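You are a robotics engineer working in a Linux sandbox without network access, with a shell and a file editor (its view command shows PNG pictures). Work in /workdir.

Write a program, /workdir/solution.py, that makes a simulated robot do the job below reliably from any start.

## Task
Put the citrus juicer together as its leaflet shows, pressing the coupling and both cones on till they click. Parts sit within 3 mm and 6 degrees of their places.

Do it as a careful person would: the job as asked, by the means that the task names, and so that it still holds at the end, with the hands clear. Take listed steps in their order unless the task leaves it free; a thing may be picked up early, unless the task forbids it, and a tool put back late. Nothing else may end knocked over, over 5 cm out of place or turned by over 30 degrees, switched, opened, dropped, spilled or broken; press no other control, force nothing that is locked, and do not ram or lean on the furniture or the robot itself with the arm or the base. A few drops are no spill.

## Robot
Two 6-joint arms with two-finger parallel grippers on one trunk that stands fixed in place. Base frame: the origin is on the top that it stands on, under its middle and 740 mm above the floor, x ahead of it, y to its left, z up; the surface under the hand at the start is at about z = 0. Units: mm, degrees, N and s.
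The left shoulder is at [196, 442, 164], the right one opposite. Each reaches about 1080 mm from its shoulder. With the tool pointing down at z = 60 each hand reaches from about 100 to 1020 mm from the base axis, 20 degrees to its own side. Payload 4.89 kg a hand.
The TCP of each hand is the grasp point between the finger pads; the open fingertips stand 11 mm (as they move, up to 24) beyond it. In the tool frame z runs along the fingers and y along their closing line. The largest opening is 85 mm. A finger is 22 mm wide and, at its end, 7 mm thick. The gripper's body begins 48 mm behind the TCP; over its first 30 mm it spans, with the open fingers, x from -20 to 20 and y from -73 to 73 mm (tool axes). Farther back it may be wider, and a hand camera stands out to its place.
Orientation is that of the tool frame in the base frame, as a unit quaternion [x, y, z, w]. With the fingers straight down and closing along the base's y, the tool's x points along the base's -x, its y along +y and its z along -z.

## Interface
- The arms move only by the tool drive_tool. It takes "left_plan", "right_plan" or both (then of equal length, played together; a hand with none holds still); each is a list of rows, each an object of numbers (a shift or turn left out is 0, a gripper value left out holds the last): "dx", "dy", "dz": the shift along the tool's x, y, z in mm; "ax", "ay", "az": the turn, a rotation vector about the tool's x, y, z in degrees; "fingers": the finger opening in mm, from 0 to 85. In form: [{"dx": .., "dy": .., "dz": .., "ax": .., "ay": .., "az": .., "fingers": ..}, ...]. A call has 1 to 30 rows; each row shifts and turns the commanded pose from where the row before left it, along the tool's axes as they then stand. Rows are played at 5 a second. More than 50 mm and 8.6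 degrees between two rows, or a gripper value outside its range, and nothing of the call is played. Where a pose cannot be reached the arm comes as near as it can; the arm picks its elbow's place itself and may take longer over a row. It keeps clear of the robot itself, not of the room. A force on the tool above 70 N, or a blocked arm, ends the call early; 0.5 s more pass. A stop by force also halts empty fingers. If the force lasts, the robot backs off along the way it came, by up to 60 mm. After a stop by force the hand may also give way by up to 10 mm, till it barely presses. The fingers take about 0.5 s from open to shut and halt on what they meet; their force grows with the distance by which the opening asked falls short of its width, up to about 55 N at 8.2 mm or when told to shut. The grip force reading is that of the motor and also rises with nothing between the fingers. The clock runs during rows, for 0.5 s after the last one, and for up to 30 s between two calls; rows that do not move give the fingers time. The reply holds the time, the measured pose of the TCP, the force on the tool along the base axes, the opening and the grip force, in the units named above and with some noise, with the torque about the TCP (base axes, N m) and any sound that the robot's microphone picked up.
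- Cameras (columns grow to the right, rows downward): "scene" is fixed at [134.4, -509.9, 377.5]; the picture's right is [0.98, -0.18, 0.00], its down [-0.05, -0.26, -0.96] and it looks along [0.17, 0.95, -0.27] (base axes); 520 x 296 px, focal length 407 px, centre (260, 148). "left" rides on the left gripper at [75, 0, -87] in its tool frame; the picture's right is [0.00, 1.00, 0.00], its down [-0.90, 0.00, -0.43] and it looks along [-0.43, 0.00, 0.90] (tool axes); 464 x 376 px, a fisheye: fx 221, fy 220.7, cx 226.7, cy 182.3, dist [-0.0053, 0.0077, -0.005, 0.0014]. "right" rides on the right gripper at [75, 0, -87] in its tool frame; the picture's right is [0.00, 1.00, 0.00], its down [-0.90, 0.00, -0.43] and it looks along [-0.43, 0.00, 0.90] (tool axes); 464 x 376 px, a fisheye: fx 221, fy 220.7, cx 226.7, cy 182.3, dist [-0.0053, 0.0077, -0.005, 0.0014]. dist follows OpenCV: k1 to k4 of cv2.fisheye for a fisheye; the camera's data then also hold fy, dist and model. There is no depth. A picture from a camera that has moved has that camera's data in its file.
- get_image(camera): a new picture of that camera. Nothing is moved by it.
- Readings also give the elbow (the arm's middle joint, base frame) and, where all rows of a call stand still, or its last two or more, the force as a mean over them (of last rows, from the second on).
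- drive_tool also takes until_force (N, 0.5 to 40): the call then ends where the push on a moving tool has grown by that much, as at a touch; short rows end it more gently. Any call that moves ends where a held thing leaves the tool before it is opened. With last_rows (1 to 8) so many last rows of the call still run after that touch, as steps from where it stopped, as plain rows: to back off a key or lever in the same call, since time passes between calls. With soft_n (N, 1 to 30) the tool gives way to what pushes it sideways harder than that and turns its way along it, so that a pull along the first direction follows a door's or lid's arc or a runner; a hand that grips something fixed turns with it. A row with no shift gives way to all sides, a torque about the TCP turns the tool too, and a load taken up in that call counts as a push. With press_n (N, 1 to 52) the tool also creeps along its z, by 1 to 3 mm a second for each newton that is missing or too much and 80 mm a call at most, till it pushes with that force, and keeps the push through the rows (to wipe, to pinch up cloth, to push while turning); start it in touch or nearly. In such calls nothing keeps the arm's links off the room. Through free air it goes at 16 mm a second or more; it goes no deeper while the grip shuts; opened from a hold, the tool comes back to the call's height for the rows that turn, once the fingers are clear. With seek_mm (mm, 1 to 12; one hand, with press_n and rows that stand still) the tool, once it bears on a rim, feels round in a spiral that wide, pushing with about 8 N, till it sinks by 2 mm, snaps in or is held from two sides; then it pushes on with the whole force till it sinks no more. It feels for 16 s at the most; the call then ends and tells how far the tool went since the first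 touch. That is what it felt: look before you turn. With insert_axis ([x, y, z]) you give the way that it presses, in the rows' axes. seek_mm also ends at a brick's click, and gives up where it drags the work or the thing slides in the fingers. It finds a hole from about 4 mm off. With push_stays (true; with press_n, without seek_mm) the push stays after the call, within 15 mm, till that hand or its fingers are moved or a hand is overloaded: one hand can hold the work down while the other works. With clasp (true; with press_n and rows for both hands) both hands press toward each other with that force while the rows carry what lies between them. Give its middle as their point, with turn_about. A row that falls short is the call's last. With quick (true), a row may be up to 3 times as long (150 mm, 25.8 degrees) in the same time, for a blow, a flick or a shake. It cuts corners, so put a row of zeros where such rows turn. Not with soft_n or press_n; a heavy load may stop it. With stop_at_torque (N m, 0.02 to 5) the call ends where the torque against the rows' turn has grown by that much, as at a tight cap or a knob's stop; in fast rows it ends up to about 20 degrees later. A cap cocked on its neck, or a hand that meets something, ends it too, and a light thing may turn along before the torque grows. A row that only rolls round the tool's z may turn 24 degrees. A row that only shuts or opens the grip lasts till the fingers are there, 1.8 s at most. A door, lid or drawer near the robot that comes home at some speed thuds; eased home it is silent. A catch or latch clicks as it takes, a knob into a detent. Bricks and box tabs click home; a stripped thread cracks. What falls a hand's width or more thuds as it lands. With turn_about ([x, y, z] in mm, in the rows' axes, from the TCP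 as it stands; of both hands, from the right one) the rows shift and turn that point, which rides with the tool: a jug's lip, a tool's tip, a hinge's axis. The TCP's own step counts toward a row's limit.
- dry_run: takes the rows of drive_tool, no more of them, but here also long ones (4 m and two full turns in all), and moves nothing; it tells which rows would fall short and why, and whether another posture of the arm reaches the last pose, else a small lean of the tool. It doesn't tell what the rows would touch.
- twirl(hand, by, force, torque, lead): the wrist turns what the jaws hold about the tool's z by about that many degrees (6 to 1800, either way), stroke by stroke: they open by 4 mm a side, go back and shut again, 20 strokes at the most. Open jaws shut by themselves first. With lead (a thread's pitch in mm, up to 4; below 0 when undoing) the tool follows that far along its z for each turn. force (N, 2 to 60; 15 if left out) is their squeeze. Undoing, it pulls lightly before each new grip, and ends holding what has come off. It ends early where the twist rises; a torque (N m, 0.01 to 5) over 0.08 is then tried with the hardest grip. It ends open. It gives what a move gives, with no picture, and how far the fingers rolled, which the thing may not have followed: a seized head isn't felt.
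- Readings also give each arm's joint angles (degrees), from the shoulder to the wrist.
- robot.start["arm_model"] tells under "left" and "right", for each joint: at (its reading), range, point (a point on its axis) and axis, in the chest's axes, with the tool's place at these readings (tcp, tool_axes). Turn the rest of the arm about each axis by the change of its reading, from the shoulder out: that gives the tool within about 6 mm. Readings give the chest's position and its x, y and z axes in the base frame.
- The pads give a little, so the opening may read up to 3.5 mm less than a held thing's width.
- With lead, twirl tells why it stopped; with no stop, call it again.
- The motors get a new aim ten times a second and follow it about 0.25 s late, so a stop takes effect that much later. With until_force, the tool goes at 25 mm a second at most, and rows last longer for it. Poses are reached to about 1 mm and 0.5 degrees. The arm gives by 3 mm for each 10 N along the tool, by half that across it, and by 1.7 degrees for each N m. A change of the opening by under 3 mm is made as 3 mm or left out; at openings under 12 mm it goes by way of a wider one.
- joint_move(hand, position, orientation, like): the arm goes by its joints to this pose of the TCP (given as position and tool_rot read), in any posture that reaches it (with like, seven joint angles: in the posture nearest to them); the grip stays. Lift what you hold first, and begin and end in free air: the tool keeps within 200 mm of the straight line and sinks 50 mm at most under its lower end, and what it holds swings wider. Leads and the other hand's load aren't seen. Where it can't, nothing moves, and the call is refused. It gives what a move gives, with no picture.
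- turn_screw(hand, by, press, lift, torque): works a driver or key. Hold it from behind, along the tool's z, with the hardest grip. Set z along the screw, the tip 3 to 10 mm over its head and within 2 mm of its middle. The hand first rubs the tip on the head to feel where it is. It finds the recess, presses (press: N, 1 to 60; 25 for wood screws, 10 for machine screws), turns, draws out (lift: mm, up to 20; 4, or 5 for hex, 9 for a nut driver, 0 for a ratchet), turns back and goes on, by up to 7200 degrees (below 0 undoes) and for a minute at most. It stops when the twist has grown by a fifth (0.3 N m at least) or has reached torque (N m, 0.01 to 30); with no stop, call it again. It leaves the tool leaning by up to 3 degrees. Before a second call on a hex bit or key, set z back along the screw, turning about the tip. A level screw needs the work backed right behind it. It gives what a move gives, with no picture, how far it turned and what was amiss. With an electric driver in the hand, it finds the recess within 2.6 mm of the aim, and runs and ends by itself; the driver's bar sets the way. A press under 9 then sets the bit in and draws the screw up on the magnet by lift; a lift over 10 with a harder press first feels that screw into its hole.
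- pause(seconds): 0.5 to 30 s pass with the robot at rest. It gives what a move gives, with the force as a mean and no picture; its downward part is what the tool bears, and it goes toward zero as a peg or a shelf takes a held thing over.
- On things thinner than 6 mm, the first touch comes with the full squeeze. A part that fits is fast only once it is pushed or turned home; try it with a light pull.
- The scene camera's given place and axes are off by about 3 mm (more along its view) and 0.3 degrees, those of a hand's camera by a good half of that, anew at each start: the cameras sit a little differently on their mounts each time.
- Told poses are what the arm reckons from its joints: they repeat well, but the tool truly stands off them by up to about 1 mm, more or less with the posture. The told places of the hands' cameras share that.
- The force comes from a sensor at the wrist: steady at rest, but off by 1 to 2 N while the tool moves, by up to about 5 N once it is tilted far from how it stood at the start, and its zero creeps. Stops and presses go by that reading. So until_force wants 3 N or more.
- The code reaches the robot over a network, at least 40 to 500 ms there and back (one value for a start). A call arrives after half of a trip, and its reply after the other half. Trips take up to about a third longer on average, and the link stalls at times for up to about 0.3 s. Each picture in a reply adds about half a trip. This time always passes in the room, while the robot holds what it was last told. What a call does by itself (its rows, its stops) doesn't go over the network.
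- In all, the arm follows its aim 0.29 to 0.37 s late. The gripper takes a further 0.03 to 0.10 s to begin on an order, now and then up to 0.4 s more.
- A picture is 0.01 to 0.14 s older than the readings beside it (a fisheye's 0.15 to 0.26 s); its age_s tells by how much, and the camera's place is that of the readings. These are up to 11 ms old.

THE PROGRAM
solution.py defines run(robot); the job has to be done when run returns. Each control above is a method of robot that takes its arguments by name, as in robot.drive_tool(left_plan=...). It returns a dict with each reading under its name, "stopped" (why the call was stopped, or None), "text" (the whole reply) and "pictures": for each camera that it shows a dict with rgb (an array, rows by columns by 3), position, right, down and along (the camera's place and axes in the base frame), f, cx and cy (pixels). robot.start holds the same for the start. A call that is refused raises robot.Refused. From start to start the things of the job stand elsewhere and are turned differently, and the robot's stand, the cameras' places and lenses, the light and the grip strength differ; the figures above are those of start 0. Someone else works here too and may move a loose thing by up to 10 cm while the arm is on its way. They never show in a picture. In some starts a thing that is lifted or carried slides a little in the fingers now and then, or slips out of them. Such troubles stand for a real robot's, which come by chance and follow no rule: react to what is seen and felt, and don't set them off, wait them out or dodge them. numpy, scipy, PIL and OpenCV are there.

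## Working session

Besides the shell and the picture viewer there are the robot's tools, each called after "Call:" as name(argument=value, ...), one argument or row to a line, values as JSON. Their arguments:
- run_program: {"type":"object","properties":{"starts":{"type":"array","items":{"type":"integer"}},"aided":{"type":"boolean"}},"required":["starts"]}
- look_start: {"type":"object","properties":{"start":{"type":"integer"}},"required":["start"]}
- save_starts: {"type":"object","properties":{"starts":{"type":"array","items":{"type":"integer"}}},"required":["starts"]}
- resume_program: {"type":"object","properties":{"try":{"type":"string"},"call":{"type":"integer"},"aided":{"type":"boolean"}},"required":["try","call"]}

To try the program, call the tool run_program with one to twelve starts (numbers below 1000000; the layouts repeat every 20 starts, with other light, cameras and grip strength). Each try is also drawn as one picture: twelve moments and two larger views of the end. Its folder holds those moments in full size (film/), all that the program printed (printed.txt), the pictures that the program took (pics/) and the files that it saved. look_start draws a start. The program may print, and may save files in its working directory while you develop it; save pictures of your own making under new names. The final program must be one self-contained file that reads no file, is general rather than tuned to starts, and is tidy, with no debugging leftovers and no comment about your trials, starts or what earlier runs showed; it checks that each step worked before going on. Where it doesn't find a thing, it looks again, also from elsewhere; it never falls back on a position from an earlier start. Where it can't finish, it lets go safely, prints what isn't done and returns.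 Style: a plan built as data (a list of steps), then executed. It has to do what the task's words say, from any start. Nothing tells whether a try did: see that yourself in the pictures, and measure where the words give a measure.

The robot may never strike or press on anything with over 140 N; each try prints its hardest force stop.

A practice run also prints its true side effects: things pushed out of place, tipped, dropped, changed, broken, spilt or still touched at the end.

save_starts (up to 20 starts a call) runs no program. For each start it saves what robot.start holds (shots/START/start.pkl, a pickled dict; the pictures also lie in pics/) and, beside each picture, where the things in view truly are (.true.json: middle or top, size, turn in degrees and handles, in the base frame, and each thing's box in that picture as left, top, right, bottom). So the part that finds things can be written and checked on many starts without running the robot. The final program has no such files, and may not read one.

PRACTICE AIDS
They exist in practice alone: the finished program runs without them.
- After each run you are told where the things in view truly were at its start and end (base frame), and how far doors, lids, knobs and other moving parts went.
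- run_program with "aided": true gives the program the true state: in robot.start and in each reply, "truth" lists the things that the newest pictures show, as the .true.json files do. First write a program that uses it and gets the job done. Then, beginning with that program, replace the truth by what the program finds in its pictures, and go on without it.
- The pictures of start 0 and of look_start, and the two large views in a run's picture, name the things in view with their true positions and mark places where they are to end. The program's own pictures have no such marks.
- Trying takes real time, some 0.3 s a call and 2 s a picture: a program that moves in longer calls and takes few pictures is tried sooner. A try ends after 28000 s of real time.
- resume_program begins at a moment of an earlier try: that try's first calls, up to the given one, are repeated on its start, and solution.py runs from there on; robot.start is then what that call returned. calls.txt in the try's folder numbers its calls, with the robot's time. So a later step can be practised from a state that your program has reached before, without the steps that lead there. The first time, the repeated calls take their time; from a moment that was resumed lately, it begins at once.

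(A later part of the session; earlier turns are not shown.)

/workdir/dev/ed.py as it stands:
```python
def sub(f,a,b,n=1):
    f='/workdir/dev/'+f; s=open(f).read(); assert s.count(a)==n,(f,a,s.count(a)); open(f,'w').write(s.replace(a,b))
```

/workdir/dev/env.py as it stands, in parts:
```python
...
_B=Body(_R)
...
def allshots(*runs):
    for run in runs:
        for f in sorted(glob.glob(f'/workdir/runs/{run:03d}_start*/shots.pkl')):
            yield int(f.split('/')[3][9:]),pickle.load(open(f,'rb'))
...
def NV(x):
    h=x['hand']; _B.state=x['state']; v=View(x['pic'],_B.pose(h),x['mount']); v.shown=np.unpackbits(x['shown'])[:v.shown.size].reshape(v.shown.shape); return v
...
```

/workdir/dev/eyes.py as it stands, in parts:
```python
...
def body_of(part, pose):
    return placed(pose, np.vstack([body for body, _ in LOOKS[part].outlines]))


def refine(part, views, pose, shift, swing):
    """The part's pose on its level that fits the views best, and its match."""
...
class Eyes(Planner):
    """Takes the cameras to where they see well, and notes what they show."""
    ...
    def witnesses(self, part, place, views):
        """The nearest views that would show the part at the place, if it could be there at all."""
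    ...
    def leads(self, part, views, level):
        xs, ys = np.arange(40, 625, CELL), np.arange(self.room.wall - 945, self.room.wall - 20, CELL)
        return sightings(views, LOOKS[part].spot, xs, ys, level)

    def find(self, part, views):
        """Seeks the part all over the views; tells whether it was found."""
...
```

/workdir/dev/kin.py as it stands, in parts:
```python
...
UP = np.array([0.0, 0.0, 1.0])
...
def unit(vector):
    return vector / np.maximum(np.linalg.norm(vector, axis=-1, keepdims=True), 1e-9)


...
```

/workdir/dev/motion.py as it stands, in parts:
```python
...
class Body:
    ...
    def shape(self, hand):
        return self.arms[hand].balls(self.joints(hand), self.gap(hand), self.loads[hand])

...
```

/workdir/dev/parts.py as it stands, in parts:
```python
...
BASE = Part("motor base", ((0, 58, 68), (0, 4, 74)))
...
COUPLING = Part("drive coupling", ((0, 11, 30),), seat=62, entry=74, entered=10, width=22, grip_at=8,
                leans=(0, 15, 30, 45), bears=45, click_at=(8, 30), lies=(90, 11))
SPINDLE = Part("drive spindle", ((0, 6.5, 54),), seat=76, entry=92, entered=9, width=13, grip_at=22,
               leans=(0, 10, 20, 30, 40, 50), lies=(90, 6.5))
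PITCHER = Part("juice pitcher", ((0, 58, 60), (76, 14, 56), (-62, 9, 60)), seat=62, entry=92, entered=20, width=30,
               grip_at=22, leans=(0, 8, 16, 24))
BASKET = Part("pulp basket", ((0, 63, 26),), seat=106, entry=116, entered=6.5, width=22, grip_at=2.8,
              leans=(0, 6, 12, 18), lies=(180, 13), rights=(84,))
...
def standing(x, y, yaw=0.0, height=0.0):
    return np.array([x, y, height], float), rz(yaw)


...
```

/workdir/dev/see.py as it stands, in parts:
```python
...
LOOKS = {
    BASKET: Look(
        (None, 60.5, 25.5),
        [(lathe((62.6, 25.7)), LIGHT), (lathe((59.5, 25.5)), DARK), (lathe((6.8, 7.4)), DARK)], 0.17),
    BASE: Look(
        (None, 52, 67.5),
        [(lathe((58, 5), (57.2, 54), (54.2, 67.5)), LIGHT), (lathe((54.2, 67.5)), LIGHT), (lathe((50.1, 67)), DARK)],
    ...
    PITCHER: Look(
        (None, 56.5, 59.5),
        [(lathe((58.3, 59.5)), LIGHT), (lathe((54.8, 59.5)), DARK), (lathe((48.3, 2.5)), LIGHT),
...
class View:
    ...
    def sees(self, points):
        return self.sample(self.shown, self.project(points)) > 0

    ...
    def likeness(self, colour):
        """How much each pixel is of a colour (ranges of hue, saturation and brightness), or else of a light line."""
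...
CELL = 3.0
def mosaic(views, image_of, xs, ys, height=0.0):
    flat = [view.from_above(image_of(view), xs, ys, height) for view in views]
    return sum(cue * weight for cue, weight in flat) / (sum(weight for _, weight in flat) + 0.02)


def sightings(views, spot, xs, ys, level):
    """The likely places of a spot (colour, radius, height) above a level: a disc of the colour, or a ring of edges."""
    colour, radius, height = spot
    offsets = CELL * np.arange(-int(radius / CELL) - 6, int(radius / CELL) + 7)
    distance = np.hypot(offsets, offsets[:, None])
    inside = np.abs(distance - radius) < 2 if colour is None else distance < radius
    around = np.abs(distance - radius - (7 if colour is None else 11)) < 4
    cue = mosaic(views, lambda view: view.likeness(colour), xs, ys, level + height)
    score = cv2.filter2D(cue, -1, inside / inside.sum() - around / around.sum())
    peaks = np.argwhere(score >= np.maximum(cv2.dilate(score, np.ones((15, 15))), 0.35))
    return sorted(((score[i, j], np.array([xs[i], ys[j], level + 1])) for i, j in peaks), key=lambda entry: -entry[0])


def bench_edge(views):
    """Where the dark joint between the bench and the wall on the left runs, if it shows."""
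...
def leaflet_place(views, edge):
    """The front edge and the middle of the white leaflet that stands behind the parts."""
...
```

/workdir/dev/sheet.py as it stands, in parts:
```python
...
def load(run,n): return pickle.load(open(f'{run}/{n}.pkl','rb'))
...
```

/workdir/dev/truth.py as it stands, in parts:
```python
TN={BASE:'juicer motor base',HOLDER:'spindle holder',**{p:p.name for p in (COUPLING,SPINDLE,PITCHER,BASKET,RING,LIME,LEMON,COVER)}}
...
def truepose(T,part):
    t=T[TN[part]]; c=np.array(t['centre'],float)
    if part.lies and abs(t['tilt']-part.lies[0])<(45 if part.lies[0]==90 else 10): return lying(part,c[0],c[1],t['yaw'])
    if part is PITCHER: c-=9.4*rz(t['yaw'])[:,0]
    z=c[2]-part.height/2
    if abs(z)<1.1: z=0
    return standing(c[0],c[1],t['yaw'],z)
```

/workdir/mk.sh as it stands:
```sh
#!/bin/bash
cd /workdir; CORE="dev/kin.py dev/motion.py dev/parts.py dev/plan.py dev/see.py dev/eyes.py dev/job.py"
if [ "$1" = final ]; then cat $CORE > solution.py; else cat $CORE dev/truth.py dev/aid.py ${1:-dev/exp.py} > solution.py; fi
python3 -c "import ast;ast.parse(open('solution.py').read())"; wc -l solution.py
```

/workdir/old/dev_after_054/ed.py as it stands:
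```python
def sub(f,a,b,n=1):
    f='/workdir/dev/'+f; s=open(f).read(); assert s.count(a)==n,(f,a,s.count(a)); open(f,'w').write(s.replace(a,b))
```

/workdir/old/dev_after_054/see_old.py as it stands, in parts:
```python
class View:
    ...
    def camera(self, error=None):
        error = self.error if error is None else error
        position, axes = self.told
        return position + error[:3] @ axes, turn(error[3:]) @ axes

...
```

View /workdir/v/a.png

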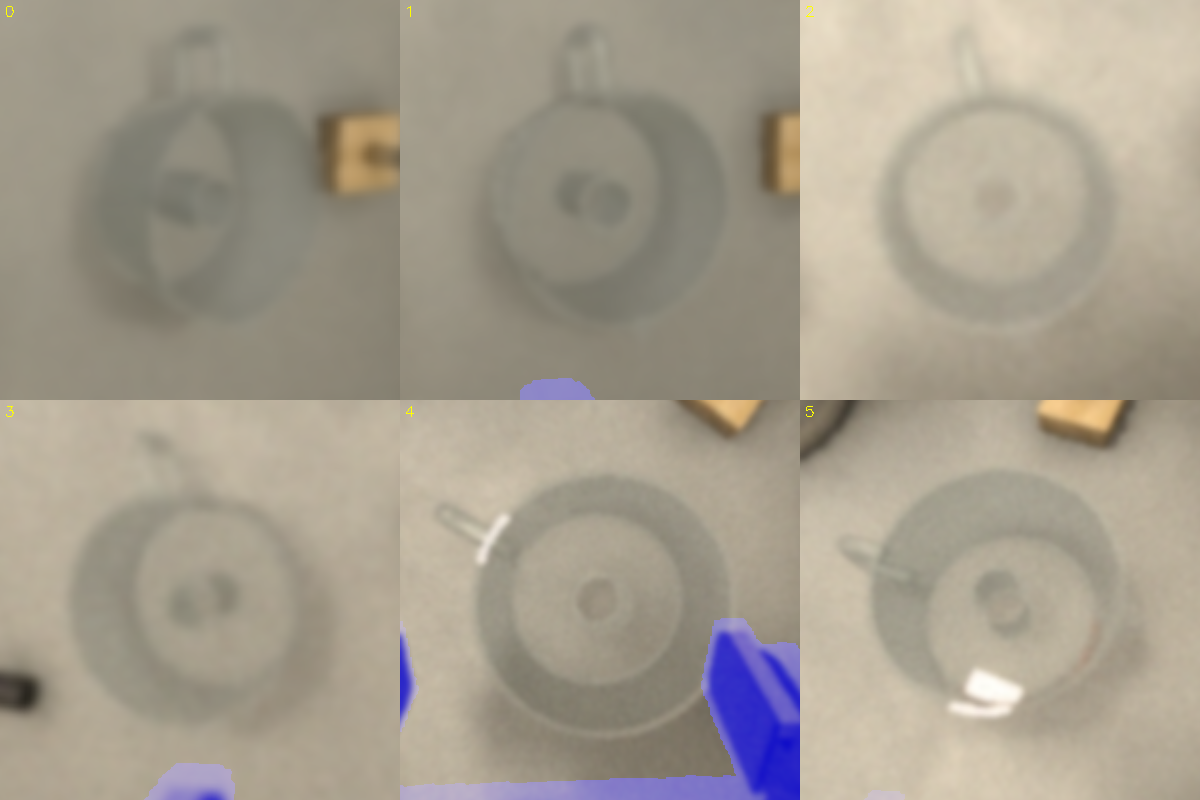

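```bash
cd /workdir && nproc && cat > /tmp/mk_ds.py <<'E'
exec(open('/workdir/dev/env.py').read())
out={}
for run in range(20,61):
    for s,S in allshots(run):
        V=[x for x in S if x['tag']=='survey' and 'mount' in x and 'shown' in x]
        if len(V)>=3 and s not in out and V[0].get('truth') and 'juice pitcher' in V[-1]['truth']:
            out[s]=V
print(len(out),sorted(out))
pickle.dump(out,open('/tmp/surveys.pkl','wb'))
E
time python3 /tmp/mk_ds.py; sed -n 1,98p dev/aid.py | head -5; cat dev/lg.py
```

```text
2
178 [0, 1, 2, 3, 4, 5, 6, 7, 8, 9, 10, 11, 12, 13, 14, 15, 16, 17, 18, 19, 101, 102, 105, 117, 200, 201, 202, 203, 204, 206, 207, 208, 209, 210, 211, 212, 213, 214, 215, 218, 220, 221, 223, 225, 227, 231, 237, 240, 241, 242, 243, 244, 245, 246, 247, 248, 249, 250, 251, 260, 261, 264, 266, 269, 274, 281, 300, 301, 302, 303, 304, 305, 306, 307, 308, 309, 310, 311, 321, 322, 324, 326, 328, 330, 333, 335, 340, 352, 353, 354, 355, 356, 357, 358, 359, 360, 361, 362, 363, 364, 365, 366, 367, 368, 372, 374, 376, 377, 389, 390, 391, 392, 393, 394, 395, 396, 397, 398, 409, 410, 420, 421, 422, 423, 424, 425, 426, 427, 428, 429, 431, 436, 443, 447, 451, 452, 453, 454, 455, 456, 460, 461, 462, 463, 464, 465, 466, 467, 468, 469, 470, 471, 472, 473, 474, 475, 476, 477, 478, 479, 483, 489, 500, 501, 502, 503, 504, 505, 506, 507, 508, 509, 510, 511, 1009, 1010, 1011, 1012]


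# ---------------- development logging (not part of the final program)
import pickle,sys,traceback,time as _time
class Dev(Job):
import sys,re,glob
run=int(sys.argv[1]); t0=float(sys.argv[3]) if len(sys.argv)>3 else 0; t1=float(sys.argv[4]) if len(sys.argv)>4 else 1e9
opts=sys.argv[5:]; dots='.' in opts; full=dots or 'f' in opts
for s in sys.argv[2].split(','):
    print('=====',s); last=None; t=0; out=[]
    for l in open(glob.glob(f'/workdir/runs/{run:03d}_start{s}/log.txt')[0]):
        l=l.rstrip(); m=re.match(r' *(\d+) +(.*)',l); body=m.group(2) if m else l
        if m: t=int(m.group(1))
        if not t0<=t<=t1: continue
        if body.startswith(('look ','orient ','calibrate')) or (body.startswith('. [') and not dots): continue
        if body.startswith('find') and t<45 and 'True' in body: continue
        if body==last: continue
        last=body
        for a,b in (('drive ',''),('juice ',''),('pulp control ',''),('pulp ',''),('motor ',''),('spindle holder','holder'),('dust ',''),(' cone',''),('np.float64',''),(' tilt 0',''),('True','T'),('False','F'),('; the commanded pose is now the measured one','')): body=body.replace(a,b)
        body=re.sub(r'\[ ','[',re.sub(r' +',' ',body)).strip()
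        if full: print(t,body[:170]); continue
        w=body.split()
        if w[0] in('pick','insert','push','check_seat','survey','grip','make_room'): continue
        if w[0]=='track' and ' T ' in body:
            e=re.search(r'ERR \[(.*?)\]',body); sc=float(re.search(r' T (\S+)',body).group(1))
            if not e or np_ok(e) if False else (not e or max(abs(float(x)) for x in e.group(1).split())<2.2): continue
        if w[0]=='read_coupling' and ' T ' in body: continue
        if w[0]=='choose':
            body=' '.join([w[1][0]]+w[2:-2]).replace('seat lean ','L').replace('lean ','L')
            if out and out[-1]==body: continue
        if w[0]=='NOROUTE': 
            if out and out[-1]=='NOROUTE': continue
            body='NOROUTE'
        if w[0]=='sink': body='s'+w[2]
        if w[0]=='fit': body='\n%d %s:'%(t,w[1].upper())
        if w[0] in('Trying','STOPPED','TROUBLE'): body='\n   %d %s'%(t,body)
        out.append(body[:150])
    if not full: print(' | '.join(out))
real	0m10.626s
user	0m2.697s
sys	0m2.975s
```

```bash
cd /workdir && cat > /tmp/a.py <<'E'
exec(open('/workdir/dev/env.py').read())
D=pickle.load(open('/tmp/surveys.pkl','rb'))
def smap(views,cuef,radius,height,xs,ys,gap=7,w=4):
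    offsets = CELL * np.arange(-int(radius / CELL) - 6, int(radius / CELL) + 7)
    distance = np.hypot(offsets, offsets[:, None])
    inside = np.abs(distance - radius) < 2
    around = np.abs(distance - radius - gap) < w
    cue = mosaic(views, cuef, xs, ys, height)
    return cv2.filter2D(cue, -1, inside / inside.sum() - around / around.sum())
res={}
for s,S in D.items():
    Vs=[NV(x) for x in S]
    T={}
    for x in S: T.update(x['truth'])
    P={p:truepose(T,p) for p in TN if TN[p] in T}
    y0=np.mean([p[0][1] for p in P.values()])
    xs,ys=np.arange(40,625,CELL),np.arange(y0-480,y0+480,CELL)
    X,Y=np.meshgrid(xs,ys,indexing='ij')
    row=[]
    for part in (PITCHER,BASKET,BASE):
        if part not in P: row.append([np.nan]*4); continue
        _,r,h=LOOKS[part].spot
        near=np.hypot(X-P[part][0][0],Y-P[part][0][1])<9
        other=np.zeros_like(near)
        for p in P: other|=np.hypot(X-P[p][0][0],Y-P[p][0][1])<(p.radius+10 if p is not part else 20)
        other|=X>540
        f=lambda v:v.likeness(None)
        a=smap(Vs,f,r,h,xs,ys); b=smap(Vs,f,r,h,xs,ys,-5,2.5)
        c=(a+b)/2
        row.append([a[near].max(),a[~other].max(),c[near].max(),c[~other].max()])
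    res[s]=row
R=np.array(list(res.values())); ks=np.array(list(res))
pickle.dump(res,open('/tmp/res.pkl','wb'))
for j,n in enumerate(('pitcher','basket','base')):
    print(n)
    o=np.argsort(R[:,j,0])[:10]
    for i in o: print('  ',ks[i],R[i,j].round(2))
    print('  false pct',np.nanpercentile(R[:,j,1],[50,90,100]).round(2),np.nanpercentile(R[:,j,3],[50,90,100]).round(2),'true',np.nanpercentile(R[:,j,0],[0,5,50]).round(2),np.nanpercentile(R[:,j,2],[0,5,50]).round(2))
E
time python3 /tmp/a.py
```

```text
pitcher
   507 [0.15 0.25 0.37 0.3 ]
   447 [0.34 0.27 0.6  0.3 ]
   305 [0.41 0.22 0.52 0.18]
   409 [0.43 0.27 0.63 0.2 ]
   247 [0.44 0.26 0.59 0.29]
   249 [0.46 0.24 0.65 0.25]
   478 [0.46 0.24 0.59 0.28]
   398 [0.5  0.24 0.67 0.27]
   16 [0.51 0.26 0.6  0.2 ]
   467 [0.52 0.29 0.7  0.3 ]
  false pct [0.25 0.3  0.43] [0.23 0.29 0.33] true [0.15 0.52 0.8 ] [0.37 0.61 0.79]
basket
   1012 [1.09 0.3  0.84 0.19]
   452 [1.1  0.33 0.81 0.19]
   223 [1.11 0.24 0.66 0.14]
   3 [1.11 0.26 0.67 0.21]
   427 [1.12 0.29 0.79 0.14]
   247 [1.12 0.36 0.82 0.17]
   425 [1.13 0.24 0.7  0.15]
   392 [1.13 0.28 0.89 0.18]
   508 [1.14 0.33 0.6  0.2 ]
   503 [1.15 0.28 0.7  0.17]
  false pct [0.27 0.3  0.36] [0.16 0.19 0.23] true [1.09 1.15 1.34] [0.58 0.69 0.87]
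base
   508 [0.89 0.28 0.65 0.26]
   221 [0.91 0.26 0.78 0.29]
   361 [0.92 0.28 0.82 0.21]
   470 [0.93 0.27 0.73 0.21]
   281 [0.95 0.32 0.8  0.24]
   223 [0.95 0.22 0.85 0.2 ]
   18 [0.97 0.29 0.81 0.24]
   1 [0.98 0.28 0.86 0.25]
   393 [0.98 0.29 0.89 0.25]
   431 [1.   0.36 0.88 0.29]
  false pct [0.29 0.35 0.43] [0.23 0.27 0.31] true [0.89 1.   1.19] [0.65 0.84 1.03]
real	1m2.281s
user	1m1.637s
sys	0m0.627s
```

```bash
cd /workdir && cat > /tmp/a.py <<'E'
exec(open('/workdir/dev/env.py').read())
D=pickle.load(open('/tmp/surveys.pkl','rb'))
def smaps(views,radius,height,xs,ys):
    offsets = CELL * np.arange(-int(radius / CELL) - 6, int(radius / CELL) + 7)
    d = np.hypot(offsets, offsets[:, None])-radius
    cue = mosaic(views, lambda v:v.likeness(None), xs, ys, height)
    out=[]
    for inside,around in ((abs(d)<2,abs(d-7)<4),(abs(d)<2,abs(abs(d)-6)<3),(abs(d)<2,abs(abs(d)-5)<2.5),(abs(d-1)<2,abs(abs(d-1)-5)<2.5),(abs(d-1)<2,abs(d+4)<2.5),(abs(d-1)<2,abs(abs(d-1)-6)<3)):
        out.append(cv2.filter2D(cue, -1, inside / inside.sum() - around / around.sum()))
    return out
res={}
for s,S in D.items():
    Vs=[NV(x) for x in S]
    T={}
    for x in S: T.update(x['truth'])
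    P={p:truepose(T,p) for p in TN if TN[p] in T}
    y0=np.mean([p[0][1] for p in P.values()])
    xs,ys=np.arange(40,625,CELL),np.arange(y0-480,y0+480,CELL)
    X,Y=np.meshgrid(xs,ys,indexing='ij')
    row=[]
    for part in (PITCHER,BASKET,BASE):
        _,r,h=LOOKS[part].spot
        near=np.hypot(X-P[part][0][0],Y-P[part][0][1])<9
        other=np.zeros_like(near)
        for p in P: other|=np.hypot(X-P[p][0][0],Y-P[p][0][1])<(p.radius+10 if p is not part else 20)
        other|=X>540
        row.append([[a[near].max(),a[~other].max()] for a in smaps(Vs,r,h,xs,ys)])
    res[s]=row
R=np.array(list(res.values())); ks=np.array(list(res))
for j,n in enumerate(('pitcher','basket','base')):
    print(n)
    for k in range(R.shape[2]):
        print('  ',k,'false',np.percentile(R[:,j,k,1],[50,90,100]).round(2),'true',np.sort(R[:,j,k,0])[:4].round(2),np.median(R[:,j,k,0]).round(2),'min ratio',(R[:,j,k,0]/R[:,j,k,1]).min().round(2))
E
time python3 /tmp/a.py
```

```text
pitcher
   0 false [0.25 0.3  0.43] true [0.15 0.34 0.41 0.43] 0.8 min ratio 0.6
   1 false [0.23 0.29 0.35] true [0.33 0.5  0.56 0.57] 0.82 min ratio 1.12
   2 false [0.21 0.27 0.31] true [0.29 0.48 0.53 0.54] 0.78 min ratio 1.08
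   3 false [0.21 0.26 0.32] true [0.37 0.48 0.5  0.51] 0.69 min ratio 1.52
   4 false [0.32 0.47 0.61] true [0.3  0.31 0.34 0.35] 0.57 min ratio 0.7
   5 false [0.22 0.27 0.32] true [0.41 0.51 0.53 0.54] 0.73 min ratio 1.47
basket
   0 false [0.27 0.3  0.36] true [1.09 1.1  1.11 1.11] 1.34 min ratio 3.14
   1 false [0.17 0.2  0.23] true [0.65 0.65 0.68 0.7 ] 0.92 min ratio 2.96
   2 false [0.16 0.19 0.24] true [0.52 0.54 0.54 0.56] 0.75 min ratio 2.69
   3 false [0.15 0.18 0.22] true [0.44 0.52 0.6  0.6 ] 0.78 min ratio 2.89
   4 false [0.27 0.37 0.52] true [-0.03 -0.01  0.02  0.02] 0.29 min ratio -0.11
   5 false [0.17 0.2  0.24] true [0.56 0.64 0.68 0.7 ] 0.9 min ratio 3.2
base
   0 false [0.29 0.35 0.43] true [0.89 0.91 0.92 0.93] 1.19 min ratio 2.77
   1 false [0.24 0.27 0.32] true [0.65 0.7  0.77 0.77] 1.05 min ratio 2.74
   2 false [0.22 0.26 0.3 ] true [0.57 0.63 0.67 0.68] 0.98 min ratio 2.16
   3 false [0.22 0.27 0.35] true [0.69 0.73 0.75 0.77] 1.0 min ratio 2.72
   4 false [0.34 0.43 0.69] true [0.42 0.45 0.46 0.5 ] 0.77 min ratio 0.96
   5 false [0.24 0.29 0.37] true [0.71 0.79 0.79 0.81] 1.03 min ratio 2.64
real	0m43.583s
user	0m42.861s
sys	0m0.655s
```

```bash
cd /workdir && cat > /tmp/a.py <<'E'
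exec(open('/workdir/dev/env.py').read())
import random
def sight2(views, spot, xs, ys, level, thr):
    colour, radius, height = spot
    radius+=1
    offsets = CELL * np.arange(-int(radius / CELL) - 6, int(radius / CELL) + 7)
    beyond = np.hypot(offsets, offsets[:, None]) - radius
    inside = np.abs(beyond) < 2
    around = np.abs(np.abs(beyond) - 6) < 3
    cue = mosaic(views, lambda view: view.likeness(colour), xs, ys, level + height)
    score = cv2.filter2D(cue, -1, inside / inside.sum() - around / around.sum())
    peaks = np.argwhere(score >= np.maximum(cv2.dilate(score, np.ones((15, 15))), thr))
    return sorted(((score[i, j], np.array([xs[i], ys[j], level + 1])) for i, j in peaks), key=lambda entry: -entry[0])
rows=[];true=[]
for run in (57,58,60):
  for s,S in allshots(run):
    C=[x for x in S if x['truth'] and PITCHER.name not in map(str,x['fitted']) and not x['held'] and len(x['fitted'])<3]
    random.seed(s); random.shuffle(C)
    for x in C[:12]:
        v=NV(x); T=x['truth']
        P={p:truepose(T,p) for p in TN if TN[p] in T}
        if PITCHER not in P: continue
        xs,ys=np.arange(40,625,CELL),np.arange(v.camera[0][1]-400,v.camera[0][1]+400,CELL)
        for name,L in (('old',sightings([v],LOOKS[PITCHER].spot,xs,ys,0)),('new',sight2([v],LOOKS[PITCHER].spot,xs,ys,0,0.3))):
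            hit=False
            for st,pl in L[:5]:
                d=math.dist(pl[:2],P[PITCHER][0][:2])
                if d<12: hit=True; continue
                if any(math.dist(pl[:2],P[p][0][:2])<p.radius-4 for p in P if p is not PITCHER): continue
                if any(math.dist(foot[:2], pl[:2]) < 110 for foot in (UP, *(arm.root for arm in _B.arms.values()))): continue
                if not v.sees(pl[None])[0]: continue
                p,sc=refine(PITCHER,[v],standing(*pl[:2]),8,35)
                rows.append((name,s,st,sc,d,pl[0]))
            if v.sees(body_of(PITCHER,P[PITCHER])).mean()>0.8 and unit(v.camera[0]-P[PITCHER][0])[2]>0.85: true.append((name,s,hit))
for n in ('old','new'):
    r=[q for q in rows if q[0]==n]; t=[q for q in true if q[0]==n]
    print(n,len(r),'false leads; accepted',[(q[1],round(float(q[2]),2),round(float(q[3]),2),round(q[4]),round(q[5])) for q in r if q[3]>0.12],'hits',sum(q[2] for q in t),len(t))
E
time python3 /tmp/a.py
```

```text
old 273 false leads; accepted [(463, 0.4, 0.14, 402, 622), (471, 0.39, 0.12, 126, 280), (471, 0.45, 0.12, 277, 622), (476, 0.35, 0.13, 112, 448), (463, 0.39, 0.14, 402, 622), (473, 0.4, 0.13, 189, 571)] hits 52 59
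new 231 false leads; accepted [(471, 0.48, 0.12, 277, 622)] hits 58 59
real	0m17.531s
user	0m17.151s
sys	0m0.477s
```

```bash
cd /workdir && cat > /tmp/e.py <<'E'
exec(open('/workdir/dev/ed.py').read())
sub('see.py','''    distance = np.hypot(offsets, offsets[:, None])
    inside = np.abs(distance - radius) < 2 if colour is None else distance < radius
    around = np.abs(distance - radius - (7 if colour is None else 11)) < 4
''','''    beyond = np.hypot(offsets, offsets[:, None]) - radius
    if colour is None:
        inside, around, least = np.abs(beyond) < 2, np.abs(np.abs(beyond) - 6) < 3, 0.3
    else:
        inside, around, least = beyond < 0, np.abs(beyond - 11) < 4, 0.35
''')
sub('see.py','np.ones((15, 15))), 0.35))','np.ones((15, 15))), least))')
sub('see.py','(None, 60.5, 25.5)','(None, 61.5, 25.5)')
sub('see.py','(None, 52, 67.5)','(None, 53, 67.5)')
sub('see.py','(None, 56.5, 59.5)','(None, 57.5, 59.5)')
sub('see.py','a disc of the colour, or a ring of edges','a disc of the colour, or a light ring')
E
python3 /tmp/e.py && grep -n "spot\[" dev/*.py | head; cat > /tmp/a.py <<'E'
exec(open('/workdir/dev/env.py').read())
D=pickle.load(open('/tmp/surveys.pkl','rb'))
bad=[];sc={p:[] for p in (BASKET,BASE,PITCHER)}
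class Rb: start=_start
for s,S in D.items():
    Vs=[NV(x) for x in S]
    T={}
    for x in S: T.update(x['truth'])
    P={p:truepose(T,p) for p in TN if TN[p] in T}
    E=Eyes(Rb); edge,_=bench_edge(Vs); E.room.wall=edge+10
    f,m,_=leaflet_place(Vs,edge); E.room.leaflet,E.room.right_end=(f,m),E.room.wall-960
    for part in LOOKS:
        if part is SPINDLE: continue
        ok=E.find(part,Vs)
        if not ok or math.dist(E.where[part][0][:2],P[part][0][:2])>5 and part is not COUPLING: bad.append((s,part.name,ok,ok and round(math.dist(E.where[part][0][:2],P[part][0][:2]),1)))
print(bad)
E
time python3 /tmp/a.py
```

```text
dev/exp_nudge.py:14:                        rest=(np.array([spot[0]-m[0],spot[1]-m[1],-(body@R.T)[:,2].min()]),R)
dev/exp_nudge.py:32:                    job.room.posts.pop(part); job.where[part]=standing(spot[0]+15,spot[1]-10,0,120); job.retrieve(part)
dev/exp_ring.py:14:                        rest=(np.array([spot[0]-m[0],spot[1]-m[1],-(body@R.T)[:,2].min()]),R)
dev/exp_ring.py:36:        job.room.posts.pop(RING); job.where[RING]=standing(spot[0]+15,spot[1]-10,0,20); job.lost.add(RING)
dev/exp_ring2.py:14:                        rest=(np.array([spot[0]-m[0],spot[1]-m[1],-(body@R.T)[:,2].min()]),R)
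dev/exp_topple.py:14:                        rest=(np.array([spot[0]-m[0],spot[1]-m[1],-(body@R.T)[:,2].min()]),R)
dev/exp_topple.py:32:                    job.room.posts.pop(part); job.where[part]=standing(spot[0]+15,spot[1]-10,0,120); job.lost.add(part)
dev/eyes.py:28:        pose, score = best_step(shown, LOOKS[part].outlines, pose, steps, LOOKS[part].spot[2] * UP)
dev/eyes.py:180:            sightline = np.vstack([place, np.linspace(place + LOOKS[part].spot[2] * UP, view.camera[0], 40)])[None]
dev/plan.py:159:        rests = self.resting_poses(part, spot[:2])[::2]
[(245, 'lemon cone', True, 5.8), (326, 'pulp basket', False, False), (353, 'dust cover', True, 5.4), (333, 'dust cover', True, 7.3)]
real	4m24.584s
user	4m14.860s
sys	0m7.320s
```

```bash
cd /workdir && grep -h "find pulp basket" runs/*_start326/log.txt | head -3; cat > /tmp/a.py <<'E'
exec(open('/workdir/dev/env.py').read())
D=pickle.load(open('/tmp/surveys.pkl','rb'))
S=D[326];Vs=[NV(x) for x in S]; T={}
for x in S: T.update(x['truth'])
P=truepose(T,BASKET); print(P[0],len(S))
class Rb: start=_start
E=Eyes(Rb); edge,_=bench_edge(Vs); E.room.wall=edge+10
f,m,_=leaflet_place(Vs,edge); E.room.leaflet,E.room.right_end=(f,m),E.room.wall-960
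print(edge,f,m,E.leads(BASKET,Vs,0)[:3],len(E.witnesses(BASKET,P[0],Vs)))
print([x['truth'].get('pulp basket',{}).get('centre') for x in S])
E
python3 /tmp/a.py; ./mk.sh
```

```text
  24   find pulp basket False 
  31    find pulp basket False 
  34    find pulp basket True at [448.2  -6.3  13. ] yaw 0 ERR [-1.8 -2.3  0. ] yaw 74 tilt 0
[450.  -4.   0.] 5
637.0 543.0 197.0 [(np.float32(0.5421303), array([448.,  -7.,   1.]))] 3
[[450.0, -4.0, 13.0], [450.0, -4.0, 13.0], [450.0, -4.0, 13.0], [450.0, -4.0, 13.0], [450.0, -4.0, 13.0]]
2313 solution.py
```

Call:
run_program(
  starts=[507,447,305,512,513,514,515,516,517,518,519,527],
  aided=true,
)

```text
start 507: the program ran to its end; ended at 808 s after 467 calls; force stops 0; side effects: none; picture: runs/061_start507/film.png
truly, at the start (base frame, mm): juicer motor base middle [141.0, 146.0, 37.0], turned -168.0 degrees; drive spindle middle [347.0, 231.0, 31.0], turned -84.0 degrees; juice pitcher middle [364.0, 86.0, 30.0], turned -169.0 degrees; pulp basket middle [531.0, -238.0, 13.0], turned -76.0 degrees; pulp control ring middle [146.0, -30.0, 12.0], turned -35.0 degrees; dust cover middle [485.0, 412.0, 32.0], turned 14.0 degrees; drive coupling middle [428.0, -42.0, 11.0], turned 83.0 degrees; lime cone middle [342.0, -93.0, 17.0], turned -154.0 degrees; lemon cone middle [319.0, 357.0, 23.0], turned -117.0 degrees; citrus juicer leaflet middle [633.0, 74.0, 133.0], turned -89.0 degrees; spindle holder middle [347.0, 231.0, 9.0], turned -84.0 degrees
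truly, at the end (base frame, mm): juicer motor base middle [141.0, 146.0, 37.0], turned -168.0 degrees; drive spindle middle [141.0, 146.0, 103.0], turned -81.0 degrees; juice pitcher middle [132.0, 144.0, 92.0], turned -169.0 degrees; pulp basket middle [141.0, 147.0, 119.0], turned -77.0 degrees; pulp control ring middle [141.0, 147.0, 121.0], turned -168.0 degrees; dust cover middle [141.0, 147.0, 157.0], turned 14.0 degrees; drive coupling middle [141.0, 146.0, 77.0], turned -81.0 degrees; lemon cone middle [141.0, 146.0, 142.0], turned -102.0 degrees; spindle holder middle [347.0, 231.0, 9.0], turned -84.0 degrees

start 447: the program ran to its end; ended at 723 s after 493 calls; force stops 0; side effects: none; picture: runs/061_start447/film.png
truly, at the start (base frame, mm): juicer motor base middle [141.0, 146.0, 37.0], turned -168.0 degrees; drive spindle middle [347.0, 231.0, 31.0], turned -84.0 degrees; juice pitcher middle [364.0, 86.0, 30.0], turned -169.0 degrees; pulp basket middle [531.0, -238.0, 13.0], turned -76.0 degrees; pulp control ring middle [146.0, -30.0, 12.0], turned -35.0 degrees; dust cover middle [485.0, 412.0, 32.0], turned 14.0 degrees; drive coupling middle [428.0, -42.0, 11.0], turned 83.0 degrees; lime cone middle [342.0, -93.0, 17.0], turned -154.0 degrees; lemon cone middle [319.0, 357.0, 23.0], turned -117.0 degrees; citrus juicer leaflet middle [633.0, 74.0, 133.0], turned -89.0 degrees; spindle holder middle [347.0, 231.0, 9.0], turned -84.0 degrees
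truly, at the end (base frame, mm): juicer motor base middle [141.0, 146.0, 37.0], turned -168.0 degrees; drive spindle middle [141.0, 146.0, 103.0], turned -81.0 degrees; juice pitcher middle [131.0, 144.0, 92.0], turned -167.0 degrees; pulp basket middle [141.0, 146.0, 119.0], turned -76.0 degrees; pulp control ring middle [140.0, 146.0, 121.0], turned -168.0 degrees; dust cover middle [140.0, 147.0, 157.0], turned 11.0 degrees; drive coupling middle [141.0, 146.0, 77.0], turned -82.0 degrees; lemon cone middle [141.0, 147.0, 142.0], turned -67.0 degrees; spindle holder middle [347.0, 231.0, 9.0], turned -84.0 degrees

start 305: the program ran to its end; ended at 1081 s after 678 calls; force stops 0; side effects: none; picture: runs/061_start305/film.png
truly, at the start (base frame, mm): juicer motor base middle [371.0, 539.0, 37.0], turned -5.0 degrees; drive spindle middle [211.0, 554.0, 31.0], turned -103.0 degrees; juice pitcher middle [423.0, 716.0, 30.0], turned -22.0 degrees; pulp basket middle [386.0, 322.0, 13.0], turned -91.0 degrees; pulp control ring middle [232.0, 344.0, 12.0], turned 138.0 degrees; dust cover middle [393.0, 898.0, 32.0], turned 7.0 degrees; drive coupling middle [273.0, 459.0, 11.0], turned 49.0 degrees; lime cone middle [492.0, 559.0, 17.0], turned -107.0 degrees; lemon cone middle [143.0, 673.0, 23.0], turned 28.0 degrees; glass vase middle [441.0, -105.0, 50.0], turned -90.0 degrees; brass thumb nut middle [326.0, 25.0, 8.0], turned -90.0 degrees; glass vase middle [361.0, -105.0, 50.0], turned -90.0 degrees; stand post middle [276.0, -47.0, 51.0], turned -90.0 degrees; brass thumb nut middle [271.0, 25.0, 8.0], turned -90.0 degrees; stand post middle [276.0, -103.0, 51.0], turned -90.0 degrees; glass vase middle [494.0, -180.0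, 50.0], turned -90.0 degrees
truly, at the end (base frame, mm): juicer motor base middle [371.0, 539.0, 37.0], turned -5.0 degrees; juice pitcher middle [381.0, 539.0, 92.0], turned -5.0 degrees; pulp basket middle [372.0, 540.0, 119.0], turned -91.0 degrees; pulp control ring middle [372.0, 539.0, 121.0], turned -3.0 degrees; dust cover middle [372.0, 539.0, 157.0], turned 22.0 degrees; lemon cone middle [371.0, 540.0, 142.0], turned -28.0 degrees; citrus juicer leaflet middle [640.0, 550.0, 133.0], turned -90.0 degrees; spindle holder middle [211.0, 554.0, 9.0], turned -103.0 degrees

start 512: the program ran to its end; ended at 751 s after 508 calls; force stops 0; side effects: none; picture: runs/061_start512/film.png
truly, at the start (base frame, mm): juicer motor base middle [344.0, 52.0, 37.0], turned -55.0 degrees; drive spindle middle [316.0, 193.0, 31.0], turned -106.0 degrees; juice pitcher middle [456.0, 275.0, 30.0], turned 0.0 degrees; pulp basket middle [561.0, -189.0, 13.0], turned -87.0 degrees; pulp control ring middle [267.0, -250.0, 12.0], turned 81.0 degrees; dust cover middle [264.0, 388.0, 32.0], turned -62.0 degrees; drive coupling middle [280.0, 268.0, 11.0], turned 10.0 degrees; lime cone middle [493.0, 41.0, 17.0], turned 92.0 degrees; lemon cone middle [224.0, 191.0, 23.0], turned -112.0 degrees; citrus juicer leaflet middle [644.0, 112.0, 133.0], turned -91.0 degrees; spindle holder middle [316.0, 193.0, 9.0], turned -106.0 degrees
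truly, at the end (base frame, mm): juicer motor base middle [343.0, 52.0, 37.0], turned -55.0 degrees; juice pitcher middle [349.0, 45.0, 92.0], turned -53.0 degrees; pulp basket middle [344.0, 52.0, 119.0], turned -87.0 degrees; pulp control ring middle [343.0, 52.0, 121.0], turned -52.0 degrees; dust cover middle [344.0, 53.0, 157.0], turned -62.0 degrees; lime cone middle [344.0, 52.0, 133.0], turned 93.0 degrees; lemon cone middle [344.0, 52.0, 142.0], turned -135.0 degrees; spindle holder middle [316.0, 193.0, 9.0], turned -106.0 degrees; citrus juicer leaflet middle [644.0, 112.0, 133.0], turned -91.0 degrees

start 513: the program ran to its end; ended at 672 s after 475 calls; force stops 0; side effects: none; picture: runs/061_start513/film.png
truly, at the start (base frame, mm): juicer motor base middle [410.0, 100.0, 37.0], turned 78.0 degrees; drive spindle middle [263.0, 168.0, 31.0], turned -77.0 degrees; juice pitcher middle [409.0, 310.0, 30.0], turned 8.0 degrees; pulp basket middle [452.0, -113.0, 13.0], turned -87.0 degrees; pulp control ring middle [233.0, -225.0, 12.0], turned 55.0 degrees; dust cover middle [581.0, 425.0, 32.0], turned 174.0 degrees; drive coupling middle [298.0, -27.0, 11.0], turned 138.0 degrees; lime cone middle [227.0, -58.0, 17.0], turned 89.0 degrees; lemon cone middle [214.0, 58.0, 23.0], turned 63.0 degrees; citrus juicer leaflet middle [640.0, 100.0, 133.0], turned -90.0 degrees; spindle holder middle [263.0, 168.0, 9.0], turned -77.0 degrees
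truly, at the end (base frame, mm): juicer motor base middle [410.0, 100.0, 37.0], turned 78.0 degrees; juice pitcher middle [413.0, 110.0, 92.0], turned 78.0 degrees; pulp basket middle [410.0, 101.0, 119.0], turned -87.0 degrees; pulp control ring middle [410.0, 101.0, 121.0], turned 76.0 degrees; dust cover middle [410.0, 100.0, 157.0], turned 173.0 degrees; lemon cone middle [410.0, 100.0, 142.0], turned 62.0 degrees; citrus juicer leaflet middle [640.0, 100.0, 133.0], turned -90.0 degrees; spindle holder middle [263.0, 168.0, 9.0], turned -77.0 degrees

start 514: the program ran to its end; ended at 895 s after 576 calls; force stops 0; side effects: none; picture: runs/061_start514/film.png
truly, at the start (base frame, mm): juicer motor base middle [410.0, 485.0, 37.0], turned 53.0 degrees; drive spindle middle [277.0, 487.0, 31.0], turned -91.0 degrees; juice pitcher middle [408.0, 679.0, 30.0], turned 11.0 degrees; pulp basket middle [432.0, 277.0, 13.0], turned -176.0 degrees; pulp control ring middle [245.0, 201.0, 12.0], turned -53.0 degrees; dust cover middle [415.0, 837.0, 32.0], turned 77.0 degrees; drive coupling middle [412.0, 156.0, 11.0], turned -141.0 degrees; lime cone middle [259.0, 311.0, 17.0], turned 21.0 degrees; lemon cone middle [289.0, 827.0, 23.0], turned 133.0 degrees; brass thumb nut middle [326.0, -25.0, 8.0], turned -90.0 degrees; stand post middle [276.0, -97.0, 51.0], turned -90.0 degrees; brass thumb nut middle [271.0, -25.0, 8.0], turned -90.0 degrees; glass vase middle [361.0, -155.0, 50.0], turned -90.0 degrees; glass vase middle [441.0, -155.0, 50.0], turned -90.0 degrees; stand post middle [276.0, -153.0, 51.0], turned -90.0 degrees; post holder middle [276.0, -125.0, 10.0], turned -90.0 degrees
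truly, at the end (base frame, mm): juicer motor base middle [410.0, 485.0, 37.0], turned 53.0 degrees; juice pitcher middle [416.0, 493.0, 92.0], turned 54.0 degrees; pulp basket middle [411.0, 485.0, 119.0], turned -169.0 degrees; pulp control ring middle [411.0, 485.0, 121.0], turned 54.0 degrees; dust cover middle [411.0, 485.0, 157.0], turned 73.0 degrees; lemon cone middle [410.0, 485.0, 142.0], turned 134.0 degrees; spindle holder middle [277.0, 487.0, 9.0], turned -91.0 degrees; citrus juicer leaflet middle [646.0, 494.0, 133.0], turned -92.0 degrees

start 515: the program ran to its end; ended at 693 s after 472 calls; force stops 0; side effects: none; picture: runs/061_start515/film.png
truly, at the start (base frame, mm): juicer motor base middle [354.0, 190.0, 37.0], turned -95.0 degrees; drive spindle middle [310.0, 314.0, 31.0], turned -92.0 degrees; juice pitcher middle [416.0, 432.0, 30.0], turned 96.0 degrees; pulp basket middle [383.0, -45.0, 13.0], turned 175.0 degrees; pulp control ring middle [145.0, 44.0, 12.0], turned 25.0 degrees; dust cover middle [223.0, 527.0, 32.0], turned -22.0 degrees; drive coupling middle [257.0, 187.0, 11.0], turned 63.0 degrees; lime cone middle [485.0, 84.0, 17.0], turned 73.0 degrees; lemon cone middle [480.0, 286.0, 23.0], turned -59.0 degrees; spindle holder middle [310.0, 314.0, 9.0], turned -92.0 degrees; citrus juicer leaflet middle [643.0, 174.0, 133.0], turned -91.0 degrees
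truly, at the end (base frame, mm): juicer motor base middle [329.0, 114.0, 37.0], turned -96.0 degrees; juice pitcher middle [328.0, 104.0, 92.0], turned -95.0 degrees; pulp basket middle [328.0, 113.0, 119.0], turned 173.0 degrees; pulp control ring middle [328.0, 113.0, 121.0], turned -95.0 degrees; dust cover middle [327.0, 113.0, 157.0], turned -22.0 degrees; lemon cone middle [328.0, 114.0, 142.0], turned -44.0 degrees; citrus juicer leaflet middle [643.0, 174.0, 133.0], turned -91.0 degrees; spindle holder middle [310.0, 314.0, 9.0], turned -92.0 degrees

start 516: the program ran to its end; ended at 566 s after 436 calls; force stops 0; side effects: none; picture: runs/061_start516/film.png
truly, at the start (base frame, mm): juicer motor base middle [402.0, 395.0, 37.0], turned 64.0 degrees; drive spindle middle [259.0, 546.0, 31.0], turned -83.0 degrees; juice pitcher middle [435.0, 566.0, 30.0], turned -10.0 degrees; pulp basket middle [441.0, 194.0, 13.0], turned -89.0 degrees; pulp control ring middle [272.0, 116.0, 12.0], turned -82.0 degrees; dust cover middle [334.0, 759.0, 32.0], turned -105.0 degrees; drive coupling middle [259.0, 327.0, 11.0], turned -89.0 degrees; lime cone middle [152.0, 289.0, 17.0], turned -48.0 degrees; lemon cone middle [208.0, 414.0, 23.0], turned -17.0 degrees; brass thumb nut middle [326.0, -125.0, 8.0], turned -90.0 degrees; brass thumb nut middle [271.0, -125.0, 8.0], turned -90.0 degrees; glass vase middle [441.0, -255.0, 50.0], turned -90.0 degrees; stand post middle [276.0, -197.0, 51.0], turned -90.0 degrees; glass vase middle [361.0, -255.0, 50.0], turned -90.0 degrees; citrus juicer leaflet middle [642.0, 390.0, 133.0], turned -90.0 degrees; spindle holder middle [259.0, 546.0, 9.0], turned -83.0 degrees
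truly, at the end (base frame, mm): juicer motor base middle [402.0, 395.0, 37.0], turned 64.0 degrees; juice pitcher middle [407.0, 403.0, 92.0], turned 65.0 degrees; pulp basket middle [403.0, 395.0, 119.0], turned -88.0 degrees; pulp control ring middle [403.0, 396.0, 121.0], turned 65.0 degrees; dust cover middle [402.0, 395.0, 157.0], turned -105.0 degrees; lemon cone middle [403.0, 396.0, 142.0], turned -77.0 degrees; citrus juicer leaflet middle [642.0, 390.0, 133.0], turned -90.0 degrees; spindle holder middle [259.0, 546.0, 9.0], turned -83.0 degrees

start 517: the program ran to its end; ended at 576 s after 462 calls; force stops 0; side effects: none; picture: runs/061_start517/film.png
truly, at the start (base frame, mm): juicer motor base middle [408.0, 391.0, 37.0], turned 45.0 degrees; drive spindle middle [274.0, 549.0, 31.0], turned -87.0 degrees; juice pitcher middle [438.0, 620.0, 30.0], turned 5.0 degrees; pulp basket middle [449.0, 212.0, 13.0], turned -75.0 degrees; pulp control ring middle [265.0, 116.0, 12.0], turned -163.0 degrees; dust cover middle [136.0, 600.0, 32.0], turned 14.0 degrees; drive coupling middle [174.0, 366.0, 11.0], turned -150.0 degrees; lime cone middle [198.0, 243.0, 17.0], turned -19.0 degrees; lemon cone middle [276.0, 366.0, 23.0], turned 88.0 degrees; brass thumb nut middle [326.0, -125.0, 8.0], turned -90.0 degrees; spindle holder middle [274.0, 549.0, 9.0], turned -87.0 degrees; brass thumb nut middle [271.0, -125.0, 8.0], turned -90.0 degrees; glass vase middle [441.0, -255.0, 50.0], turned -90.0 degrees; stand post middle [276.0, -197.0, 51.0], turned -90.0 degrees; glass vase middle [361.0, -255.0, 50.0], turned -90.0 degrees; stand post middle [276.0, -253.0, 51.0], turned -90.0 degrees
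truly, at the end (base frame, mm): juicer motor base middle [408.0, 391.0, 37.0], turned 45.0 degrees; juice pitcher middle [415.0, 398.0, 92.0], turned 44.0 degrees; pulp basket middle [408.0, 392.0, 119.0], turned -76.0 degrees; pulp control ring middle [408.0, 392.0, 121.0], turned 44.0 degrees; dust cover middle [407.0, 391.0, 157.0], turned 13.0 degrees; drive coupling middle [408.0, 391.0, 77.0], turned -9.0 degrees; lemon cone middle [408.0, 392.0, 142.0], turned 84.0 degrees; citrus juicer leaflet middle [640.0, 400.0, 133.0], turned -90.0 degrees; spindle holder middle [274.0, 549.0, 9.0], turned -87.0 degrees

start 518: the program ran to its end; ended at 779 s after 518 calls; force stops 0; side effects: none; picture: runs/061_start518/film.png
truly, at the start (base frame, mm): juicer motor base middle [162.0, 151.0, 37.0], turned -25.0 degrees; drive spindle middle [332.0, 275.0, 31.0], turned -115.0 degrees; juice pitcher middle [406.0, 153.0, 30.0], turned -5.0 degrees; pulp basket middle [438.0, -63.0, 13.0], turned -167.0 degrees; pulp control ring middle [284.0, -114.0, 12.0], turned -114.0 degrees; dust cover middle [481.0, 385.0, 32.0], turned 178.0 degrees; drive coupling middle [162.0, 3.0, 11.0], turned -3.0 degrees; lime cone middle [263.0, 10.0, 17.0], turned -82.0 degrees; lemon cone middle [206.0, 299.0, 23.0], turned -174.0 degrees; citrus juicer leaflet middle [635.0, 74.0, 133.0], turned -88.0 degrees; spindle holder middle [332.0, 275.0, 9.0], turned -115.0 degrees
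truly, at the end (base frame, mm): juicer motor base middle [162.0, 151.0, 37.0], turned -25.0 degrees; drive spindle middle [163.0, 152.0, 103.0], turned -137.0 degrees; juice pitcher middle [171.0, 148.0, 92.0], turned -25.0 degrees; pulp basket middle [164.0, 153.0, 119.0], turned -164.0 degrees; pulp control ring middle [164.0, 153.0, 121.0], turned -24.0 degrees; dust cover middle [164.0, 154.0, 157.0], turned 178.0 degrees; drive coupling middle [162.0, 151.0, 77.0], turned 163.0 degrees; lime cone middle [163.0, 153.0, 133.0], turned -82.0 degrees; lemon cone middle [163.0, 153.0, 142.0], turned -144.0 degrees; spindle holder middle [332.0, 275.0, 9.0], turned -115.0 degrees

start 519: the program ran to its end; ended at 664 s after 492 calls; force stops 0; side effects: none; picture: runs/061_start519/film.png
truly, at the start (base frame, mm): juicer motor base middle [333.0, 503.0, 37.0], turned -85.0 degrees; drive spindle middle [143.0, 577.0, 31.0], turned -72.0 degrees; juice pitcher middle [356.0, 668.0, 30.0], turned -179.0 degrees; pulp basket middle [267.0, 267.0, 13.0], turned -101.0 degrees; pulp control ring middle [255.0, 106.0, 12.0], turned -120.0 degrees; dust cover middle [335.0, 863.0, 32.0], turned 103.0 degrees; drive coupling middle [463.0, 540.0, 11.0], turned 136.0 degrees; lime cone middle [228.0, 447.0, 17.0], turned 80.0 degrees; lemon cone middle [192.0, 721.0, 23.0], turned -6.0 degrees; glass vase middle [391.0, -155.0, 50.0], turned -90.0 degrees; brass thumb nut middle [276.0, -25.0, 8.0], turned -90.0 degrees; spindle holder middle [143.0, 577.0, 9.0], turned -72.0 degrees; stand post middle [226.0, -97.0, 51.0], turned -90.0 degrees; glass vase middle [311.0, -155.0, 50.0], turned -90.0 degrees; brass thumb nut middle [221.0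, -25.0, 8.0], turned -90.0 degrees; stand post middle [226.0, -153.0, 51.0], turned -90.0 degrees
truly, at the end (base frame, mm): juicer motor base middle [321.0, 444.0, 37.0], turned -84.0 degrees; juice pitcher middle [322.0, 435.0, 92.0], turned -86.0 degrees; pulp basket middle [320.0, 444.0, 119.0], turned -101.0 degrees; pulp control ring middle [320.0, 444.0, 121.0], turned -84.0 degrees; dust cover middle [320.0, 445.0, 157.0], turned 103.0 degrees; lemon cone middle [321.0, 444.0, 142.0], turned -66.0 degrees; citrus juicer leaflet middle [598.0, 434.0, 133.0], turned -91.0 degrees; spindle holder middle [143.0, 577.0, 9.0], turned -72.0 degrees

start 527: the program ran to its end; ended at 1802 s after 1147 calls; force stops 0; side effects: juicer lemon does not stay where it was left; picture: runs/061_start527/film.png
truly, at the start (base frame, mm): juicer motor base middle [141.0, 146.0, 37.0], turned -168.0 degrees; drive spindle middle [347.0, 231.0, 31.0], turned -84.0 degrees; juice pitcher middle [364.0, 86.0, 30.0], turned -169.0 degrees; pulp basket middle [531.0, -238.0, 13.0], turned -76.0 degrees; pulp control ring middle [146.0, -30.0, 12.0], turned -35.0 degrees; dust cover middle [485.0, 412.0, 32.0], turned 14.0 degrees; drive coupling middle [428.0, -42.0, 11.0], turned 83.0 degrees; lime cone middle [342.0, -93.0, 17.0], turned -154.0 degrees; lemon cone middle [319.0, 357.0, 23.0], turned -117.0 degrees; citrus juicer leaflet middle [633.0, 74.0, 133.0], turned -89.0 degrees; spindle holder middle [347.0, 231.0, 9.0], turned -84.0 degrees
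truly, at the end (base frame, mm): juicer motor base middle [141.0, 146.0, 37.0], turned -168.0 degrees; juice pitcher middle [132.0, 145.0, 92.0], turned -168.0 degrees; pulp basket middle [141.0, 148.0, 119.0], turned -77.0 degrees; pulp control ring middle [141.0, 148.0, 121.0], turned -168.0 degrees; dust cover middle [541.0, 425.0, 32.0], turned 17.0 degrees; drive coupling middle [141.0, 146.0, 77.0], turned -82.0 degrees; lime cone middle [141.0, 147.0, 133.0], turned -158.0 degrees; brass thumb nut middle [271.0, -425.0, 8.0], turned -90.0 degrees; brass thumb nut middle [326.0, -425.0, 8.0], turned -90.0 degrees; stand post middle [276.0, -497.0, 51.0], turned -90.0 degrees; post holder middle [276.0, -525.0, 10.0], turned -90.0 degrees; stand post middle [276.0, -553.0, 51.0], turned -90.0 degrees; glass vase middle [361.0, -555.0, 50.0], turned -90.0 degrees; glass vase middle [441.0, -555.0, 50.0], turned -90.0 degrees
```

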